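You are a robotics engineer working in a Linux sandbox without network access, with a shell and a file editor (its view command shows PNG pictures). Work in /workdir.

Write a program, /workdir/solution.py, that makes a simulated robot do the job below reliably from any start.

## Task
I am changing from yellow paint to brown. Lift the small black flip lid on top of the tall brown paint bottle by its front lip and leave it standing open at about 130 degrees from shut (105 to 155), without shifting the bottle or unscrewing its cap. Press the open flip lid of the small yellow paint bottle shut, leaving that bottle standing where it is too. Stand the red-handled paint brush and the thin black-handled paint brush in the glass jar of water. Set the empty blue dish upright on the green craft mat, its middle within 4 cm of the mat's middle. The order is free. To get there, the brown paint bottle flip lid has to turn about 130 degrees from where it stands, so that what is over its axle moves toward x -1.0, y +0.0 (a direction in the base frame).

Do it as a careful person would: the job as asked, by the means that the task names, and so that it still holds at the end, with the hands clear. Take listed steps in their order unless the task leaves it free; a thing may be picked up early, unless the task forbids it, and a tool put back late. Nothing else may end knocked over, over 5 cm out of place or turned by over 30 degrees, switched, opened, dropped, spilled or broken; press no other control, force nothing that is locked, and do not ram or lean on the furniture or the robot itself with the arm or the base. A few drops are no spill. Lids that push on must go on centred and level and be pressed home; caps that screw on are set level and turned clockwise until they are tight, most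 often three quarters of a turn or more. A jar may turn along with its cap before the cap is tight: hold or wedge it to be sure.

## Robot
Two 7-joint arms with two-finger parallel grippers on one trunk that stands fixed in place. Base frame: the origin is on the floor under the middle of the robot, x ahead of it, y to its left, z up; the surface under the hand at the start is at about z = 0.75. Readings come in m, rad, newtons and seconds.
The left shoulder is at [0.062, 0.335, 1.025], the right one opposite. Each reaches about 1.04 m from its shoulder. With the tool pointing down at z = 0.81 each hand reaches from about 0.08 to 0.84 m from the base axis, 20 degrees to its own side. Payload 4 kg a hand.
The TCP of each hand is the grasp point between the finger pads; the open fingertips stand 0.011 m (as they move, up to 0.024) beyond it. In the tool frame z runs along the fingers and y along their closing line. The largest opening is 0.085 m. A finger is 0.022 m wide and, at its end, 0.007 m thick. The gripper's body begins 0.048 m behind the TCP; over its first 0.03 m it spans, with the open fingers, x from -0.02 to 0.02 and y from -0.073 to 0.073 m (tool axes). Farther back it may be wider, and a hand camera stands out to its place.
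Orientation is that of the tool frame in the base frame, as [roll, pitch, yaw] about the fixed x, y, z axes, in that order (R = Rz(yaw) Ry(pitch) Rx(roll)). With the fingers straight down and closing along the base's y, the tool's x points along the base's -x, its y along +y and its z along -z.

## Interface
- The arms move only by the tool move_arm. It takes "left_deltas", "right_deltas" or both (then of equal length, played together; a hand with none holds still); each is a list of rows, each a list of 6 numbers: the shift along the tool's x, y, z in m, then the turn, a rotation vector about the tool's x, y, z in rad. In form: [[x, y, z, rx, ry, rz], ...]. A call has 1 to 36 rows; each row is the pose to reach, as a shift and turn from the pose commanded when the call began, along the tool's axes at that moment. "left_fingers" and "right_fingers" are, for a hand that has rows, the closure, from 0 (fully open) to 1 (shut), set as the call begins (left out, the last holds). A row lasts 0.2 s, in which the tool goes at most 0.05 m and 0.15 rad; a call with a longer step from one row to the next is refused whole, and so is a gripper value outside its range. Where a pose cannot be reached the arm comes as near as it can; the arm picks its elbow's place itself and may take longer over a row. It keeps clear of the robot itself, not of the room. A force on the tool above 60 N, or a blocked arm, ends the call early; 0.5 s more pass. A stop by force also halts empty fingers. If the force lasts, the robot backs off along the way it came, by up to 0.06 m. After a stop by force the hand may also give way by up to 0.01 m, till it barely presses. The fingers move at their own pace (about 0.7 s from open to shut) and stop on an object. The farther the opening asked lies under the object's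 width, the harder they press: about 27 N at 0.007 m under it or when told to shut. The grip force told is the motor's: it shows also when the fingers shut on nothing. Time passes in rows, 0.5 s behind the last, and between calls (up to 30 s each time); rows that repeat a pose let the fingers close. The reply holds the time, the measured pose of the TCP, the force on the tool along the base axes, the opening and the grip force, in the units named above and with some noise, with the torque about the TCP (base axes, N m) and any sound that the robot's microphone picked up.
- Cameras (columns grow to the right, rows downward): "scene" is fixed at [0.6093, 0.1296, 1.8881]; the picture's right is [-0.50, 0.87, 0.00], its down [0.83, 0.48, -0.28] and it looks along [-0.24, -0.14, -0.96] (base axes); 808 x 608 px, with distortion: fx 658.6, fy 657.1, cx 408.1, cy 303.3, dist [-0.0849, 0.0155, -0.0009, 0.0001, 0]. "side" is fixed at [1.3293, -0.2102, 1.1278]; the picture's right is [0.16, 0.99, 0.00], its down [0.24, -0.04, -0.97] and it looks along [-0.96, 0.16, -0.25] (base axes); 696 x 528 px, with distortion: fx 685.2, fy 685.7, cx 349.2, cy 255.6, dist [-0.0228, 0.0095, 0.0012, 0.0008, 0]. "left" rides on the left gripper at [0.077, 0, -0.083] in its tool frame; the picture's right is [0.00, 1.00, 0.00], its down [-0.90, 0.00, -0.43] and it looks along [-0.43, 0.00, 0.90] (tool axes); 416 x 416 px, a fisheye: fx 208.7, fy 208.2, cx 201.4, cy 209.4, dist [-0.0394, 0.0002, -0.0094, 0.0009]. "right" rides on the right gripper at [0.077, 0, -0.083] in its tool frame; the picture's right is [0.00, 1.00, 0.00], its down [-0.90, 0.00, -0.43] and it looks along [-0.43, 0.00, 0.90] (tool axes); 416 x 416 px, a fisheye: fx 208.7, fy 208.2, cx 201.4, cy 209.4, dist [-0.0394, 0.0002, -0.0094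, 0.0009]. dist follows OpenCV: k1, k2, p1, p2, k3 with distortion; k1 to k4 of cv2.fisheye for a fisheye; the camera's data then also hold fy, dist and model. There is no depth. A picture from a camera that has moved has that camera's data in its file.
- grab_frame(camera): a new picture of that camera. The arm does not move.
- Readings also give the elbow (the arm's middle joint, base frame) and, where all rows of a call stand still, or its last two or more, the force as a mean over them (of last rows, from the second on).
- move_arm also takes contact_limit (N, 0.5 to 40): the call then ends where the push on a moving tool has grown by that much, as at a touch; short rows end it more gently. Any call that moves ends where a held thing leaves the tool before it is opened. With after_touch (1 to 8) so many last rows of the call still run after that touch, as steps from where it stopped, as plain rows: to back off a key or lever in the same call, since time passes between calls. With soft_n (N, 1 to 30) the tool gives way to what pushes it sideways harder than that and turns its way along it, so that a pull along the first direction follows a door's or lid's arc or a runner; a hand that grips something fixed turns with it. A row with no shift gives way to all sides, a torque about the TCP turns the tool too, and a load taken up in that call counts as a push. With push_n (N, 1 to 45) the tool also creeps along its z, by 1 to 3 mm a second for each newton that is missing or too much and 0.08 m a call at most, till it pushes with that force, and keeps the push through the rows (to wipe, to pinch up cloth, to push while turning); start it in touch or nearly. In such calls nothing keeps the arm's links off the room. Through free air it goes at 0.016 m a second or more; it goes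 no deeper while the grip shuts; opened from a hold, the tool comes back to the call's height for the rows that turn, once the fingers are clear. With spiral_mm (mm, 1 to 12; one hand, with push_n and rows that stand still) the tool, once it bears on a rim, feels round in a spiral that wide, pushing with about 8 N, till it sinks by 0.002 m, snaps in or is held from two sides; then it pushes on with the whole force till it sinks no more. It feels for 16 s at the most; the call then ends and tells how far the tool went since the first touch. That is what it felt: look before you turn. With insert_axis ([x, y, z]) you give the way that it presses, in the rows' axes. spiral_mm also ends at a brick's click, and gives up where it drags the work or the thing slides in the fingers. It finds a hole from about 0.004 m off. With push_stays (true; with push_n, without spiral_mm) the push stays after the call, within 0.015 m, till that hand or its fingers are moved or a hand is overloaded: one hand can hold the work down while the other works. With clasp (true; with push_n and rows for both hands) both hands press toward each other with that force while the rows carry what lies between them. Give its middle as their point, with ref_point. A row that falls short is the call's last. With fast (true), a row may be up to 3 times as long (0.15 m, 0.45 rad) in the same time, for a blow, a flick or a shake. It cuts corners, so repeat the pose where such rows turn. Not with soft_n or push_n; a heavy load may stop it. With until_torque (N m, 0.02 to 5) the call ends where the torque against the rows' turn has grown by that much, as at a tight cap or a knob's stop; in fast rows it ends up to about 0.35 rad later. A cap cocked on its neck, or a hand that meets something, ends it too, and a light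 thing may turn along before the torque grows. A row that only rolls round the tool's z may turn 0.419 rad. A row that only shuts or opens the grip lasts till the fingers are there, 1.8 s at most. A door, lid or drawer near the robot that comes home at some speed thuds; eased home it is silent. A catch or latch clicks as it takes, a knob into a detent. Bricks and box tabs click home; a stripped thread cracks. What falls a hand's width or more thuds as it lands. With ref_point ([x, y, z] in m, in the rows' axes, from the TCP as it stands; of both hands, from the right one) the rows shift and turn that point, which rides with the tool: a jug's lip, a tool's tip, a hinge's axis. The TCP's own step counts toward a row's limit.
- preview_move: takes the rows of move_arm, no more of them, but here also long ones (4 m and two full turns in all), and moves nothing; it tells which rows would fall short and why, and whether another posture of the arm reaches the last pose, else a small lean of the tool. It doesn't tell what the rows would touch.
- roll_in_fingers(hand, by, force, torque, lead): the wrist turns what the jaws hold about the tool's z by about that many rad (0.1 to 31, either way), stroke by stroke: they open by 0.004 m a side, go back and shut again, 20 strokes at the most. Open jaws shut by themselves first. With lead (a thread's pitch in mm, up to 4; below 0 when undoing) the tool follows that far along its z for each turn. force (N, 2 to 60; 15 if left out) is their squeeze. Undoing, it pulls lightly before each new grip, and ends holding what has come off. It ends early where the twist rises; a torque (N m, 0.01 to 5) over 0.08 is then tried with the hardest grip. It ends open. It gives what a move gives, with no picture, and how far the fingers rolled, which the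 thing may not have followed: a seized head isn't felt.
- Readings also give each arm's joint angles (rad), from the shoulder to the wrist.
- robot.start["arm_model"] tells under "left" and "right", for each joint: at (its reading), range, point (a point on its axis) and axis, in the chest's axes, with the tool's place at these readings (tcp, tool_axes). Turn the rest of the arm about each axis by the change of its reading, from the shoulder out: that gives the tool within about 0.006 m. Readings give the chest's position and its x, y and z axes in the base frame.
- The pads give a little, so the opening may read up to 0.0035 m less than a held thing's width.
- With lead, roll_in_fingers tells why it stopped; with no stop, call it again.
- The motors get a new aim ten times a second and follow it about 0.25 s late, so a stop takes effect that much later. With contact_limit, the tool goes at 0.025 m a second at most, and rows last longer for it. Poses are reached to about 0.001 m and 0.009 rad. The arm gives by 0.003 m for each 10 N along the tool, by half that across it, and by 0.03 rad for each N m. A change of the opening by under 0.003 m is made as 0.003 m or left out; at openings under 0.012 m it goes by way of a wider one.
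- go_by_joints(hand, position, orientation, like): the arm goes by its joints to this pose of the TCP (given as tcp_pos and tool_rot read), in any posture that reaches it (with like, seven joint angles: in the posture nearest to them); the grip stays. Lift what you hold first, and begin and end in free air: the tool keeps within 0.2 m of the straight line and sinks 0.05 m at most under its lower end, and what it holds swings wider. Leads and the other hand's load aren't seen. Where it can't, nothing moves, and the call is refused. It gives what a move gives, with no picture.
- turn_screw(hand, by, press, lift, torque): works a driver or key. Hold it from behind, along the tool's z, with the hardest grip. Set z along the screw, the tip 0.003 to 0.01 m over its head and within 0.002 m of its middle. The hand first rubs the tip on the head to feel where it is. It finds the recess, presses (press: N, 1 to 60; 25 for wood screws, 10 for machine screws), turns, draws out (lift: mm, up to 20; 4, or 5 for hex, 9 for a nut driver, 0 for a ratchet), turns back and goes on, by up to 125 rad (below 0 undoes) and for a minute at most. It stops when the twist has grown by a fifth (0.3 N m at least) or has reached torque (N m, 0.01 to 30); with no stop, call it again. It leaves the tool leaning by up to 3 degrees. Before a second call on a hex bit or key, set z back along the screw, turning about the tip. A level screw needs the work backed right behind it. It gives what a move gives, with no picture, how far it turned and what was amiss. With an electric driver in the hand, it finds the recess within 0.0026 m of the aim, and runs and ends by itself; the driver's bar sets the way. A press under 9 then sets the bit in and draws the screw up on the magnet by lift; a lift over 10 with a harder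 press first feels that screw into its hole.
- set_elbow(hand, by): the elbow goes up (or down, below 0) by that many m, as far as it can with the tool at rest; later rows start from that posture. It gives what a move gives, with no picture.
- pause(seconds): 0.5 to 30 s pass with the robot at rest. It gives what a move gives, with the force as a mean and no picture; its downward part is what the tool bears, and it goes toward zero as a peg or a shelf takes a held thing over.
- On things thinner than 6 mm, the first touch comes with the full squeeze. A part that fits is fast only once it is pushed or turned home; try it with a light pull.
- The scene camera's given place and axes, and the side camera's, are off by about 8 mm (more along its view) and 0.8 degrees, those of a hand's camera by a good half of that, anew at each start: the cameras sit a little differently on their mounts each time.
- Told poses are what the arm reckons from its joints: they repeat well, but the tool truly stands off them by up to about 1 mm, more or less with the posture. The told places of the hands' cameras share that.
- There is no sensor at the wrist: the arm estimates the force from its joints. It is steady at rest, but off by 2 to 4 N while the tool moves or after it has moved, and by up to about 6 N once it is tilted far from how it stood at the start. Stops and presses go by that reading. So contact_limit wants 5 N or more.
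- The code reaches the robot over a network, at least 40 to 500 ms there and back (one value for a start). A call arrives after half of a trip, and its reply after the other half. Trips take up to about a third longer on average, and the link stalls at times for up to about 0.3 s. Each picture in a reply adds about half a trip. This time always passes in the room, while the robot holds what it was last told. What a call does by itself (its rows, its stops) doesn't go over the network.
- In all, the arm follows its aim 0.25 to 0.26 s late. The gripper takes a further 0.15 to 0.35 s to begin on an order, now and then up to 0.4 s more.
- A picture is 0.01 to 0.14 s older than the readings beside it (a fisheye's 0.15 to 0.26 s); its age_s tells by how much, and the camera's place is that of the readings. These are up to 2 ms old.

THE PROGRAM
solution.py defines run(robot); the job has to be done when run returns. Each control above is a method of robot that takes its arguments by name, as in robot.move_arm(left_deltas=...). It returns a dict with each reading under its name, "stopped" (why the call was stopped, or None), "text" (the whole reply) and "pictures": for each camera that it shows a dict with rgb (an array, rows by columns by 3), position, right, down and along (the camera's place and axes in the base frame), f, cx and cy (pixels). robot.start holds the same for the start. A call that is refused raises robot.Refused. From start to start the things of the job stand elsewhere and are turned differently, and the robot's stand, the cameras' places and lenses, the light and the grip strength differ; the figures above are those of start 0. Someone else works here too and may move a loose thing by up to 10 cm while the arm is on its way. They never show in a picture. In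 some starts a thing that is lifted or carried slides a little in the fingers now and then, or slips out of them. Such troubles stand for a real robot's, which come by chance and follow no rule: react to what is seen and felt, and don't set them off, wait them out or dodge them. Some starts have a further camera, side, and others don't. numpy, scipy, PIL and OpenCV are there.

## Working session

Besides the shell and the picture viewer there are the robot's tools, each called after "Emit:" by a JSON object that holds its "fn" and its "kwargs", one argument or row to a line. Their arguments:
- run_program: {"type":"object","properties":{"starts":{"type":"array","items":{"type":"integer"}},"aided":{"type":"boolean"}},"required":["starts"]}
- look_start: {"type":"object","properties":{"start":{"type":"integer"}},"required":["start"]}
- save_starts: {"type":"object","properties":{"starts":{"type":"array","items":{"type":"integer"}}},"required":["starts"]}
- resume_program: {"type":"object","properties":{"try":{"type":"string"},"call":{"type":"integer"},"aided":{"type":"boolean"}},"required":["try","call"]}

Start 0 reads:
time: 0.0
left_tcp_pos: [0.4512, 0.0863, 1.0904]
left_tool_rot: [-3.14, -0.002, -3.138]
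left_force: [0.0, 0.0, 0.0]
left_torque: [0.0, 0.0, 0.0]
left_grip_width: 0.0851
left_grip_force: 0.0
left_joint angles: [0.311, 0.386, -0.38, 1.264, 0.138, 1.518, 2.464]
left_elbow: [0.2099, 0.288, 1.4159]
right_tcp_pos: [0.3981, -0.2301, 1.1504]
right_tool_rot: [3.141, 0.0, 3.141]
right_force: [0.0, 0.0, 0.0]
right_torque: [0.0, 0.0, 0.0]
right_grip_width: 0.0851
right_grip_force: 0.1
right_joint angles: [-0.674, 0.272, -1.276, 1.401, 0.262, 1.655, 2.573]
right_elbow: [0.138, -0.4049, 1.4322]
chest position: [0.0002, -0.0, 1.0247]
chest axes: [[1.0, 0.0004, 0.0], [-0.0004, 1.0, 0.0], [0.0, 0.0, 1.0]]
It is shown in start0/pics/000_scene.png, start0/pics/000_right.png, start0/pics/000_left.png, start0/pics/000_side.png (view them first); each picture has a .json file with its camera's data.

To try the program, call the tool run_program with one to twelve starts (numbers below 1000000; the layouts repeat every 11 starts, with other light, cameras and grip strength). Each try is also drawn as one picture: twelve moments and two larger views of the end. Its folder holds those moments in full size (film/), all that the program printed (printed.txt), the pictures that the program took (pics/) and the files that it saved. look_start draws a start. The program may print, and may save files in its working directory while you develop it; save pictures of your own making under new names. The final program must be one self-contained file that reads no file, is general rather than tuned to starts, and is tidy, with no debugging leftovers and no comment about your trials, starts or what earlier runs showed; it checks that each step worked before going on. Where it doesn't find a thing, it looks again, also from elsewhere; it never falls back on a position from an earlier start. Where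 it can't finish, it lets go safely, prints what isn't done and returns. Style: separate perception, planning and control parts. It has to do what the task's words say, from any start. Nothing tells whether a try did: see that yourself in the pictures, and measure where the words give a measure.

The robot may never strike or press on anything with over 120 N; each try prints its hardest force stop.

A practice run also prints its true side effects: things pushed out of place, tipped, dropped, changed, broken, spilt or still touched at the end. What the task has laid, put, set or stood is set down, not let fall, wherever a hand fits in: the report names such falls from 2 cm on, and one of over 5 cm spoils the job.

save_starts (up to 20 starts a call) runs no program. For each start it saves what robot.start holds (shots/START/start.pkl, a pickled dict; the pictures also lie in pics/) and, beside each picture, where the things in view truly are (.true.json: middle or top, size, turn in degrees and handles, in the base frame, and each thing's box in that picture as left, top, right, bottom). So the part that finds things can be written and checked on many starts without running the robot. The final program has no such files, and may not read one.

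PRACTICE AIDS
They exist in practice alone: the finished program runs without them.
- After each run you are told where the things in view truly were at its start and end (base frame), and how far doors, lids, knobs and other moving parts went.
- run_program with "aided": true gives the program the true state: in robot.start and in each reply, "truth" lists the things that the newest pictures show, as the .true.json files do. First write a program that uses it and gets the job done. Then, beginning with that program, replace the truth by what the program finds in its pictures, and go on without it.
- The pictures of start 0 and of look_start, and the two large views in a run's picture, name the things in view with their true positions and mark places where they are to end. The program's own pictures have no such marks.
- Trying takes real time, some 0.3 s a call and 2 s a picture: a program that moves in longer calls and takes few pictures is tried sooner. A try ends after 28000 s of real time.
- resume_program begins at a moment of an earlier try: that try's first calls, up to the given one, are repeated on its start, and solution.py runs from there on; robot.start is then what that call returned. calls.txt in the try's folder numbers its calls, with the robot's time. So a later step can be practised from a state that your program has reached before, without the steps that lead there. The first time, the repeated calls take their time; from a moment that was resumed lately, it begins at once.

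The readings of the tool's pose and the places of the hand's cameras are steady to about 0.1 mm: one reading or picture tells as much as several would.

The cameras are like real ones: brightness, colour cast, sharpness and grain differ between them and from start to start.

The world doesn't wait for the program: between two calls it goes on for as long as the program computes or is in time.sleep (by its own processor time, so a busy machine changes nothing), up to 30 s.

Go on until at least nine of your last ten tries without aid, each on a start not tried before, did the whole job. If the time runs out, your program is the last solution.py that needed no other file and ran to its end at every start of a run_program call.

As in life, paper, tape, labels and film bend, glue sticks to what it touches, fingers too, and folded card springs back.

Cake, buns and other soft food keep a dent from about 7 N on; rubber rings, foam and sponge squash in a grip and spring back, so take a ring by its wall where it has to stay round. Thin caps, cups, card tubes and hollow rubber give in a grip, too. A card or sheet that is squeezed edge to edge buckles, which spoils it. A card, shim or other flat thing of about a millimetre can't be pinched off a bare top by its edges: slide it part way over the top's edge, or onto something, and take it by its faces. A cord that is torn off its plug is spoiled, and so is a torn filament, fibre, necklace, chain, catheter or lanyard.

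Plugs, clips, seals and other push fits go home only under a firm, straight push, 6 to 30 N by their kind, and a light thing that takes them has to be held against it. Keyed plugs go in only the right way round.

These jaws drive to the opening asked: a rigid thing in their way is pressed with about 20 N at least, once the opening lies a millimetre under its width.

```bash
cd /workdir; ls -laR . | head -60; nproc; free -g; python3 -c "import numpy, scipy, cv2, PIL; print(numpy.__version__, scipy.__version__, cv2.__version__, PIL.__version__)"; python3 --version
```

```text
.:
total 16
drwxr-xr-x  4 agent agent 4096 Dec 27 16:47 .
drwxr-xr-x 22 root  root  4096 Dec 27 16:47 ..
drwxr-xr-x  2 agent agent 4096 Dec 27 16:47 pics
drwxr-xr-x  3 agent agent 4096 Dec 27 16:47 start0

./pics:
total 8
drwxr-xr-x 2 agent agent 4096 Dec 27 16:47 .
drwxr-xr-x 4 agent agent 4096 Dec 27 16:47 ..

./start0:
total 12
drwxr-xr-x 3 agent agent 4096 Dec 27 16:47 .
drwxr-xr-x 4 agent agent 4096 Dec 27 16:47 ..
drwxr-xr-x 2 agent agent 4096 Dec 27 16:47 pics

./start0/pics:
total 1792
drwxr-xr-x 2 agent agent   4096 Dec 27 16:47 .
drwxr-xr-x 3 agent agent   4096 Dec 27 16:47 ..
-rw-r--r-- 1 agent agent    272 Jan  1  1970 000_left.json
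-rw-r--r-- 1 agent agent 277587 Jan  1  1970 000_left.png
-rw-r--r-- 1 agent agent    274 Jan  1  1970 000_right.json
-rw-r--r-- 1 agent agent 270642 Jan  1  1970 000_right.png
-rw-r--r-- 1 agent agent    275 Jan  1  1970 000_scene.json
-rw-r--r-- 1 agent agent 767401 Jan  1  1970 000_scene.png
-rw-r--r-- 1 agent agent    276 Jan  1  1970 000_side.json
-rw-r--r-- 1 agent agent 485565 Jan  1  1970 000_side.png
2
               total        used        free      shared  buff/cache   available
Mem:               3           0           3           0           0           3
Swap:              0           0           0
2.3.5 1.16.1 4.12.0 12.3.0
Python 3.13.15
```

View /workdir/start0/pics/000_scene.png

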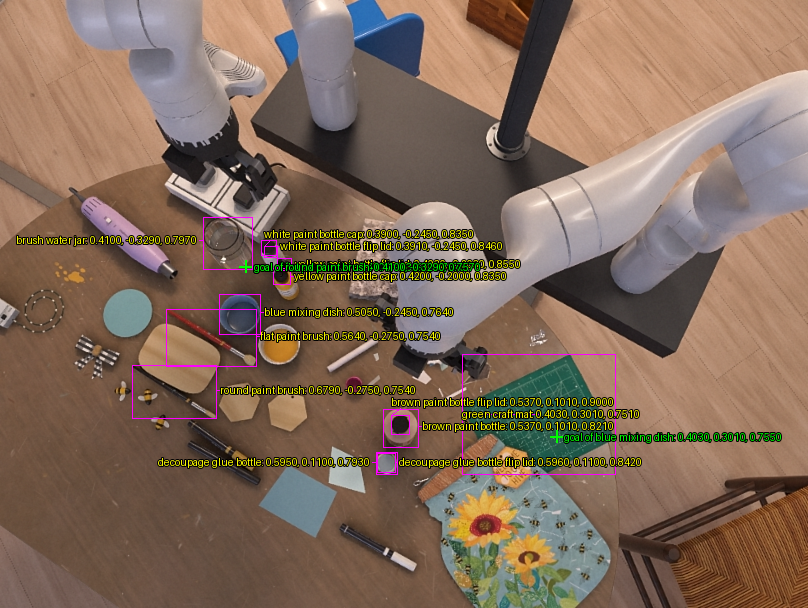

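View /workdir/start0/pics/000_side.png

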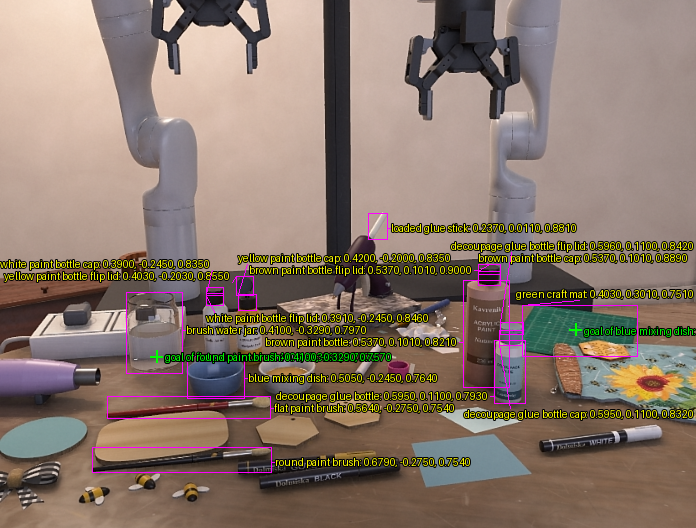

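View /workdir/start0/pics/000_left.png

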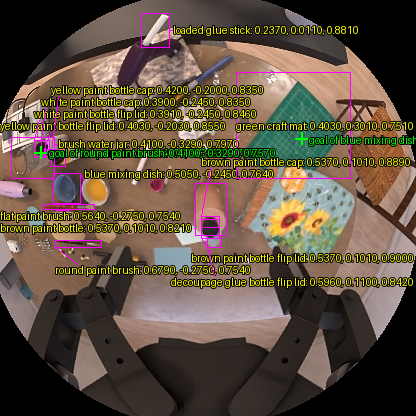

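View /workdir/start0/pics/000_right.png

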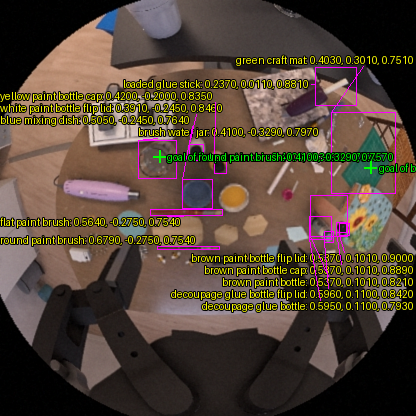

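Emit:
{"fn": "save_starts", "kwargs": {
  "starts": [0,1,2,3,4,5,6,7,8,9,10,11,12,13,14,15,16,17,18,19]
}}

```text
shots/0: start.pkl, pics/000_scene.true.json, pics/000_right.true.json, pics/000_left.true.json, pics/000_side.true.json
shots/1: start.pkl, pics/000_scene.true.json, pics/000_right.true.json, pics/000_left.true.json, pics/000_side.true.json
shots/2: start.pkl, pics/000_scene.true.json, pics/000_right.true.json, pics/000_left.true.json, pics/000_side.true.json
shots/3: start.pkl, pics/000_scene.true.json, pics/000_right.true.json, pics/000_left.true.json, pics/000_side.true.json
shots/4: start.pkl, pics/000_scene.true.json, pics/000_right.true.json, pics/000_left.true.json, pics/000_side.true.json
shots/5: start.pkl, pics/000_scene.true.json, pics/000_right.true.json, pics/000_left.true.json, pics/000_side.true.json
shots/6: start.pkl, pics/000_scene.true.json, pics/000_right.true.json, pics/000_left.true.json, pics/000_side.true.json
shots/7: start.pkl, pics/000_scene.true.json, pics/000_right.true.json, pics/000_left.true.json, pics/000_side.true.json
shots/8: start.pkl, pics/000_scene.true.json, pics/000_right.true.json, pics/000_left.true.json, pics/000_side.true.json
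shots/9: start.pkl, pics/000_scene.true.json, pics/000_right.true.json, pics/000_left.true.json, pics/000_side.true.json
shots/10: start.pkl, pics/000_scene.true.json, pics/000_right.true.json, pics/000_left.true.json, pics/000_side.true.json
shots/11: start.pkl, pics/000_scene.true.json, pics/000_right.true.json, pics/000_left.true.json, pics/000_side.true.json
shots/12: start.pkl, pics/000_scene.true.json, pics/000_right.true.json, pics/000_left.true.json, pics/000_side.true.json
shots/13: start.pkl, pics/000_scene.true.json, pics/000_right.true.json, pics/000_left.true.json, pics/000_side.true.json
shots/14: start.pkl, pics/000_scene.true.json, pics/000_right.true.json, pics/000_left.true.json, pics/000_side.true.json
shots/15: start.pkl, pics/000_scene.true.json, pics/000_right.true.json, pics/000_left.true.json, pics/000_side.true.json
shots/16: start.pkl, pics/000_scene.true.json, pics/000_right.true.json, pics/000_left.true.json, pics/000_side.true.json
shots/17: start.pkl, pics/000_scene.true.json, pics/000_right.true.json, pics/000_left.true.json, pics/000_side.true.json
shots/18: start.pkl, pics/000_scene.true.json, pics/000_right.true.json, pics/000_left.true.json, pics/000_side.true.json
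shots/19: start.pkl, pics/000_scene.true.json, pics/000_right.true.json, pics/000_left.true.json, pics/000_side.true.json
```

```bash
cd /workdir; cat start0/pics/*.json; ls -R shots | head -40
```

```text
{"position": [0.3735, 0.0856, 1.1724], "right": [-0.003, 1.0, -0.0038], "down": [0.9034, 0.0044, 0.4288], "along": [0.4288, -0.0021, -0.9034], "f": 208.7, "cx": 201.4, "cy": 209.4, "fy": 208.2, "dist": [-0.0394, 0.0002, -0.0094, 0.0009], "model": "fisheye", "age_s": 0.18}{"position": [0.3211, -0.2302, 1.2331], "right": [0.0004, 1.0, -0.0017], "down": [0.9024, 0.0004, 0.4308], "along": [0.4308, -0.0018, -0.9024], "f": 208.7, "cx": 201.4, "cy": 209.4, "fy": 208.2, "dist": [-0.0394, 0.0002, -0.0094, 0.0009], "model": "fisheye", "age_s": 0.209}{"position": [0.6093, 0.1296, 1.8881], "right": [-0.4975, 0.8675, 0.0], "down": [0.8324, 0.4773, -0.2815], "along": [-0.2442, -0.14, -0.9596], "f": 658.6, "cx": 408.1, "cy": 303.3, "fy": 657.1, "dist": [-0.0849, 0.0155, -0.0009, 0.0001, 0], "model": "radial", "age_s": 0.132}{"position": [1.3293, -0.2102, 1.1278], "right": [0.1646, 0.9864, 0.0], "down": [0.2433, -0.0406, -0.9691], "along": [-0.9559, 0.1595, -0.2467], "f": 685.2, "cx": 349.2, "cy": 255.6, "fy": 685.7, "dist": [-0.0228, 0.0095, 0.0012, 0.0008, 0], "model": "radial", "age_s": 0.118}shots:
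0
1
10
11
12
13
14
15
16
17
18
19
2
3
4
5
6
7
8
9

shots/0:
pics
start.pkl

shots/0/pics:
000_left.json
000_left.png
000_left.true.json
000_right.json
000_right.png
000_right.true.json
000_scene.json
000_scene.png
000_scene.true.json
000_side.json
000_side.png
000_side.true.json
```

```bash
cd /workdir; cat shots/0/pics/000_scene.true.json; echo; cat shots/0/pics/000_side.true.json; echo; python3 -c "
import pickle
s=pickle.load(open('shots/0/start.pkl','rb'))
for k,v in s.items():
    if k=='pictures':
        for c,p in v.items(): print(c,{a:(b if a!='rgb' else b.shape) for a,b in p.items()})
    else: print(k,':',v)
"
```

```text
{"time_s": 0.0, "things": [{"name": "brown paint bottle flip lid", "centre": [0.537, 0.101, 0.9], "handles": [[0.552, 0.101, 0.9]], "moves": "turns", "axis": [0.0, -1.0, 0.0], "pivot": [0.523, 0.101, 0.896], "now": -0.0, "shut_open": [0.0, 165.0], "box": [391, 415, 409, 434]}, {"name": "flat paint brush", "centre": [0.564, -0.275, 0.754], "size": [0.018, 0.01, 0.19], "yaw": -180.0, "tilt": 90, "foot_top_z": [0.746, 0.763], "box": [166, 309, 256, 366]}, {"name": "brush water jar", "centre": [0.41, -0.329, 0.797], "size": [0.07, 0.069, 0.095], "yaw": 6.0, "tilt": 0, "foot_top_z": [0.75, 0.845], "box": [203, 217, 252, 269]}, {"name": "round paint brush", "centre": [0.679, -0.275, 0.754], "size": [0.008, 0.008, 0.18], "yaw": -179.0, "tilt": 89, "foot_top_z": [0.747, 0.76], "box": [132, 365, 216, 418]}, {"name": "blue mixing dish", "centre": [0.505, -0.245, 0.764], "size": [0.072, 0.07, 0.029], "yaw": 90.0, "tilt": 0, "foot_top_z": [0.75, 0.779], "box": [219, 294, 260, 334]}, {"name": "green craft mat", "centre": [0.403, 0.301, 0.751], "size": [0.216, 0.166, 0.002], "yaw": 145.0, "tilt": 0, "foot_top_z": [0.75, 0.752], "box": [462, 354, 615, 474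]}, {"name": "yellow paint bottle flip lid", "centre": [0.403, -0.203, 0.855], "handles": [[0.4, -0.203, 0.867]], "moves": "turns", "axis": [0.17, -0.98, 0.0], "pivot": [0.408, -0.202, 0.842], "now": 100.0, "shut_open": [0.0, 165.0], "box": [277, 258, 291, 270]}, {"name": "brown paint bottle cap", "centre": [0.537, 0.101, 0.889], "size": [0.027, 0.026, 0.014], "yaw": 90.0, "tilt": 0, "foot_top_z": [0.882, 0.896]}, {"name": "brown paint bottle", "centre": [0.537, 0.101, 0.821], "size": [0.052, 0.052, 0.143], "yaw": 90.0, "tilt": 0, "foot_top_z": [0.75, 0.893], "box": [383, 409, 418, 447]}, {"name": "decoupage glue bottle flip lid", "centre": [0.596, 0.11, 0.842], "handles": [[0.61, 0.112, 0.842]], "moves": "turns", "axis": [0.14, -0.99, 0.0], "pivot": [0.581, 0.108, 0.838], "now": -0.0, "shut_open": [0.0, 165.0], "box": [377, 453, 395, 472]}, {"name": "decoupage glue bottle cap", "centre": [0.595, 0.11, 0.832], "size": [0.027, 0.026, 0.014], "yaw": 98.0, "tilt": 0, "foot_top_z": [0.825, 0.838]}, {"name": "white paint bottle flip lid", "centre": [0.391, -0.245, 0.846], "handles": [[0.403, -0.248, 0.846]], "moves": "turns", "axis": [-0.26, -0.97, 0.0], "pivot": [0.378, -0.242, 0.842], "now": -0.0, "shut_open": [0.0, 165.0], "box": [261, 240, 276, 255]}, {"name": "loaded glue stick", "centre": [0.237, 0.011, 0.881], "moves": "slides", "axis": [0.56, -0.57, -0.6], "now": 0.0, "shut_open": [0.0, 0.055]}, {"name": "white paint bottle cap", "centre": [0.39, -0.245, 0.835], "size": [0.024, 0.023, 0.014], "yaw": 75.0, "tilt": 0, "foot_top_z": [0.828, 0.842], "box": [264, 246, 277, 257]}, {"name": "yellow paint bottle cap", "centre": [0.42, -0.2, 0.835], "size": [0.024, 0.023, 0.014], "yaw": 100.0, "tilt": 0, "foot_top_z": [0.828, 0.842], "box": [273, 268, 290, 284]}, {"name": "decoupage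 glue bottle", "centre": [0.595, 0.11, 0.793], "size": [0.034, 0.034, 0.085], "yaw": 98.0, "tilt": 0, "foot_top_z": [0.75, 0.835], "box": [376, 452, 397, 474]}]}
{"time_s": 0.0, "things": [{"name": "brown paint bottle flip lid", "centre": [0.537, 0.101, 0.9], "handles": [[0.552, 0.101, 0.9]], "moves": "turns", "axis": [0.0, -1.0, 0.0], "pivot": [0.523, 0.101, 0.896], "now": -0.0, "shut_open": [0.0, 165.0], "box": [478, 264, 500, 274]}, {"name": "flat paint brush", "centre": [0.564, -0.275, 0.754], "size": [0.018, 0.01, 0.19], "yaw": -180.0, "tilt": 90, "foot_top_z": [0.746, 0.763], "box": [107, 396, 270, 418]}, {"name": "brush water jar", "centre": [0.41, -0.329, 0.797], "size": [0.07, 0.069, 0.095], "yaw": 6.0, "tilt": 0, "foot_top_z": [0.75, 0.845], "box": [126, 292, 182, 373]}, {"name": "round paint brush", "centre": [0.679, -0.275, 0.754], "size": [0.008, 0.008, 0.18], "yaw": -179.0, "tilt": 89, "foot_top_z": [0.747, 0.76], "box": [92, 447, 271, 472]}, {"name": "blue mixing dish", "centre": [0.505, -0.245, 0.764], "size": [0.072, 0.07, 0.029], "yaw": 90.0, "tilt": 0, "foot_top_z": [0.75, 0.779], "box": [187, 356, 244, 398]}, {"name": "green craft mat", "centre": [0.403, 0.301, 0.751], "size": [0.216, 0.166, 0.002], "yaw": 145.0, "tilt": 0, "foot_top_z": [0.75, 0.752], "box": [522, 305, 637, 356]}, {"name": "yellow paint bottle flip lid", "centre": [0.403, -0.203, 0.855], "handles": [[0.4, -0.203, 0.867]], "moves": "turns", "axis": [0.17, -0.98, 0.0], "pivot": [0.408, -0.202, 0.842], "now": 100.0, "shut_open": [0.0, 165.0], "box": [236, 276, 253, 295]}, {"name": "brown paint bottle cap", "centre": [0.537, 0.101, 0.889], "size": [0.027, 0.026, 0.014], "yaw": 90.0, "tilt": 0, "foot_top_z": [0.882, 0.896], "box": [478, 271, 500, 285]}, {"name": "brown paint bottle", "centre":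 [0.537, 0.101, 0.821], "size": [0.052, 0.052, 0.143], "yaw": 90.0, "tilt": 0, "foot_top_z": [0.75, 0.893], "box": [463, 280, 509, 387]}, {"name": "decoupage glue bottle flip lid", "centre": [0.596, 0.11, 0.842], "handles": [[0.61, 0.112, 0.842]], "moves": "turns", "axis": [0.14, -0.99, 0.0], "pivot": [0.581, 0.108, 0.838], "now": -0.0, "shut_open": [0.0, 165.0], "box": [500, 322, 523, 334]}, {"name": "decoupage glue bottle cap", "centre": [0.595, 0.11, 0.832], "size": [0.027, 0.026, 0.014], "yaw": 98.0, "tilt": 0, "foot_top_z": [0.825, 0.838], "box": [499, 330, 522, 345]}, {"name": "white paint bottle flip lid", "centre": [0.391, -0.245, 0.846], "handles": [[0.403, -0.248, 0.846]], "moves": "turns", "axis": [-0.26, -0.97, 0.0], "pivot": [0.378, -0.242, 0.842], "now": -0.0, "shut_open": [0.0, 165.0], "box": [206, 287, 223, 295]}, {"name": "loaded glue stick", "centre": [0.237, 0.011, 0.881], "moves": "slides", "axis": [0.56, -0.57, -0.6], "now": 0.0, "shut_open": [0.0, 0.055], "box": [368, 213, 387, 239]}, {"name": "white paint bottle cap", "centre": [0.39, -0.245, 0.835], "size": [0.024, 0.023, 0.014], "yaw": 75.0, "tilt": 0, "foot_top_z": [0.828, 0.842], "box": [206, 293, 223, 305]}, {"name": "yellow paint bottle cap", "centre": [0.42, -0.2, 0.835], "size": [0.024, 0.023, 0.014], "yaw": 100.0, "tilt": 0, "foot_top_z": [0.828, 0.842], "box": [238, 294, 256, 310]}, {"name": "decoupage glue bottle", "centre": [0.595, 0.11, 0.793], "size": [0.034, 0.034, 0.085], "yaw": 98.0, "tilt": 0, "foot_top_z": [0.75, 0.835], "box": [494, 340, 525, 403]}]}
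stopped : None
text : time: 0.0
left_tcp_pos: [0.4512, 0.0863, 1.0904]
left_tool_rot: [-3.14, -0.002, -3.138]
left_force: [0.0, 0.0, 0.0]
left_torque: [0.0, 0.0, 0.0]
left_grip_width: 0.0851
left_grip_force: 0.0
left_joint angles: [0.311, 0.386, -0.38, 1.264, 0.138, 1.518, 2.464]
left_elbow: [0.2099, 0.288, 1.4159]
right_tcp_pos: [0.3981, -0.2301, 1.1504]
right_tool_rot: [3.141, 0.0, 3.141]
right_force: [0.0, 0.0, 0.0]
right_torque: [0.0, 0.0, 0.0]
right_grip_width: 0.0851
right_grip_force: 0.1
right_joint angles: [-0.674, 0.272, -1.276, 1.401, 0.262, 1.655, 2.573]
right_elbow: [0.138, -0.4049, 1.4322]
chest position: [0.0002, -0.0, 1.0247]
chest axes: [[1.0, 0.0004, 0.0], [-0.0004, 1.0, 0.0], [0.0, 0.0, 1.0]]
time : 0.0
left_tcp_pos : [0.4512, 0.0863, 1.0904]
left_tool_rot : [-3.14, -0.002, -3.138]
left_force : [0.0, 0.0, 0.0]
left_torque : [0.0, 0.0, 0.0]
left_grip_width : 0.0851
left_grip_force : 0.0
left_joint angles : [0.311, 0.386, -0.38, 1.264, 0.138, 1.518, 2.464]
left_elbow : [0.2099, 0.288, 1.4159]
right_tcp_pos : [0.3981, -0.2301, 1.1504]
right_tool_rot : [3.141, 0.0, 3.141]
right_force : [0.0, 0.0, 0.0]
right_torque : [0.0, 0.0, 0.0]
right_grip_width : 0.0851
right_grip_force : 0.1
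right_joint angles : [-0.674, 0.272, -1.276, 1.401, 0.262, 1.655, 2.573]
right_elbow : [0.138, -0.4049, 1.4322]
chest position : [0.0002, -0.0, 1.0247]
chest axes : [[1.0, 0.0004, 0.0], [-0.0004, 1.0, 0.0], [0.0, 0.0, 1.0]]
scene {'position': array([0.6093, 0.1296, 1.8881]), 'right': array([-0.4975,  0.8675,  0.    ]), 'down': array([ 0.8324,  0.4773, -0.2815]), 'along': array([-0.2442, -0.14  , -0.9596]), 'f': 658.6, 'cx': 408.1, 'cy': 303.3, 'fy': 657.1, 'dist': array([-0.0849,  0.0155, -0.0009,  0.0001,  0.    ]), 'model': 'radial', 'age_s': 0.132, 'rgb': (608, 808, 3)}
right {'position': array([ 0.3211, -0.2302,  1.2331]), 'right': array([ 4.0e-04,  1.0e+00, -1.7e-03]), 'down': array([9.024e-01, 4.000e-04, 4.308e-01]), 'along': array([ 0.4308, -0.0018, -0.9024]), 'f': 208.7, 'cx': 201.4, 'cy': 209.4, 'fy': 208.2, 'dist': array([-0.0394,  0.0002, -0.0094,  0.0009]), 'model': 'fisheye', 'age_s': 0.209, 'rgb': (416, 416, 3)}
left {'position': array([0.3735, 0.0856, 1.1724]), 'right': array([-0.003 ,  1.    , -0.0038]), 'down': array([0.9034, 0.0044, 0.4288]), 'along': array([ 0.4288, -0.0021, -0.9034]), 'f': 208.7, 'cx': 201.4, 'cy': 209.4, 'fy': 208.2, 'dist': array([-0.0394,  0.0002, -0.0094,  0.0009]), 'model': 'fisheye', 'age_s': 0.18, 'rgb': (416, 416, 3)}
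side {'position': array([ 1.3293, -0.2102,  1.1278]), 'right': array([0.1646, 0.9864, 0.    ]), 'down': array([ 0.2433, -0.0406, -0.9691]), 'along': array([-0.9559,  0.1595, -0.2467]), 'f': 685.2, 'cx': 349.2, 'cy': 255.6, 'fy': 685.7, 'dist': array([-0.0228,  0.0095,  0.0012,  0.0008,  0.    ]), 'model': 'radial', 'age_s': 0.118, 'rgb': (528, 696, 3)}
arm_model : {'left': {'at': [0.31084, 0.38572, -0.38083, 1.26362, 0.13771, 1.51791, 2.46475], 'range': [[-3.05433, 3.05433], [-2.19911, 2.19911], [-3.05433, 3.05433], [0.03491, 2.53073], [-3.05433, 3.05433], [-2.04204, 2.04204], [-3.05433, 3.05433]], 'point': [[0.06, 0.33, -0.1284], [0.0616, 0.3351, 0.0], [0.1389, 0.317, 0.1949], [0.2104, 0.2878, 0.3907], [0.3692, 0.153, 0.3807], [0.4518, 0.0869, 0.3751], [0.4514, 0.0864, 0.2076]], 'axis': [[0.0, 0.0, -1.0], [0.3059, 0.9521, 0.0], [0.3581, -0.1151, 0.9265], [0.6118, 0.7786, -0.1398], [0.7806, -0.6228, -0.0527], [0.6236, 0.7817, -0.0028], [-0.0016, -0.0023, -1.0]], 'slides': [False, False, False, False, False, False, False], 'tcp': [0.4511, 0.0861, 0.0656], 'tool_axes': [[-1.0, -0.0036, 0.0016], [-0.0036, 1.0, -0.0023], [-0.0016, -0.0023, -1.0]]}, 'right': {'at': [-0.67282, 0.27245, -1.27584, 1.4022, 0.26162, 1.6551, 2.57174], 'range': [[-3.05433, 3.05433], [-2.19911, 2.19911], [-3.05433, 3.05433], [0.03491, 2.53073], [-3.05433, 3.05433], [-2.04204, 2.04204], [-3.05433, 3.05433]], 'point': [[0.06, -0.33, -0.1284], [0.0567, -0.3342, 0.0], [0.0969, -0.3745, 0.2026], [0.1378, -0.4046, 0.4069], [0.3092, -0.2875, 0.4261], [0.398, -0.2304, 0.4351], [0.398, -0.2303, 0.2676]], 'axis': [[0.0, 0.0, 1.0], [0.6232, 0.782, 0.0], [-0.2104, 0.1677, -0.9631], [-0.5395, 0.8017, 0.2574], [-0.839, -0.5375, -0.0845], [-0.5394, 0.8421, -0.0004], [-0.0004, 0.0002, 1.0]], 'slides': [False, False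, False, False, False, False, False], 'tcp': [0.398, -0.2303, 0.1256], 'tool_axes': [[-1.0, 0.0001, -0.0004], [0.0001, 1.0, -0.0002], [0.0004, -0.0002, -1.0]]}}
```

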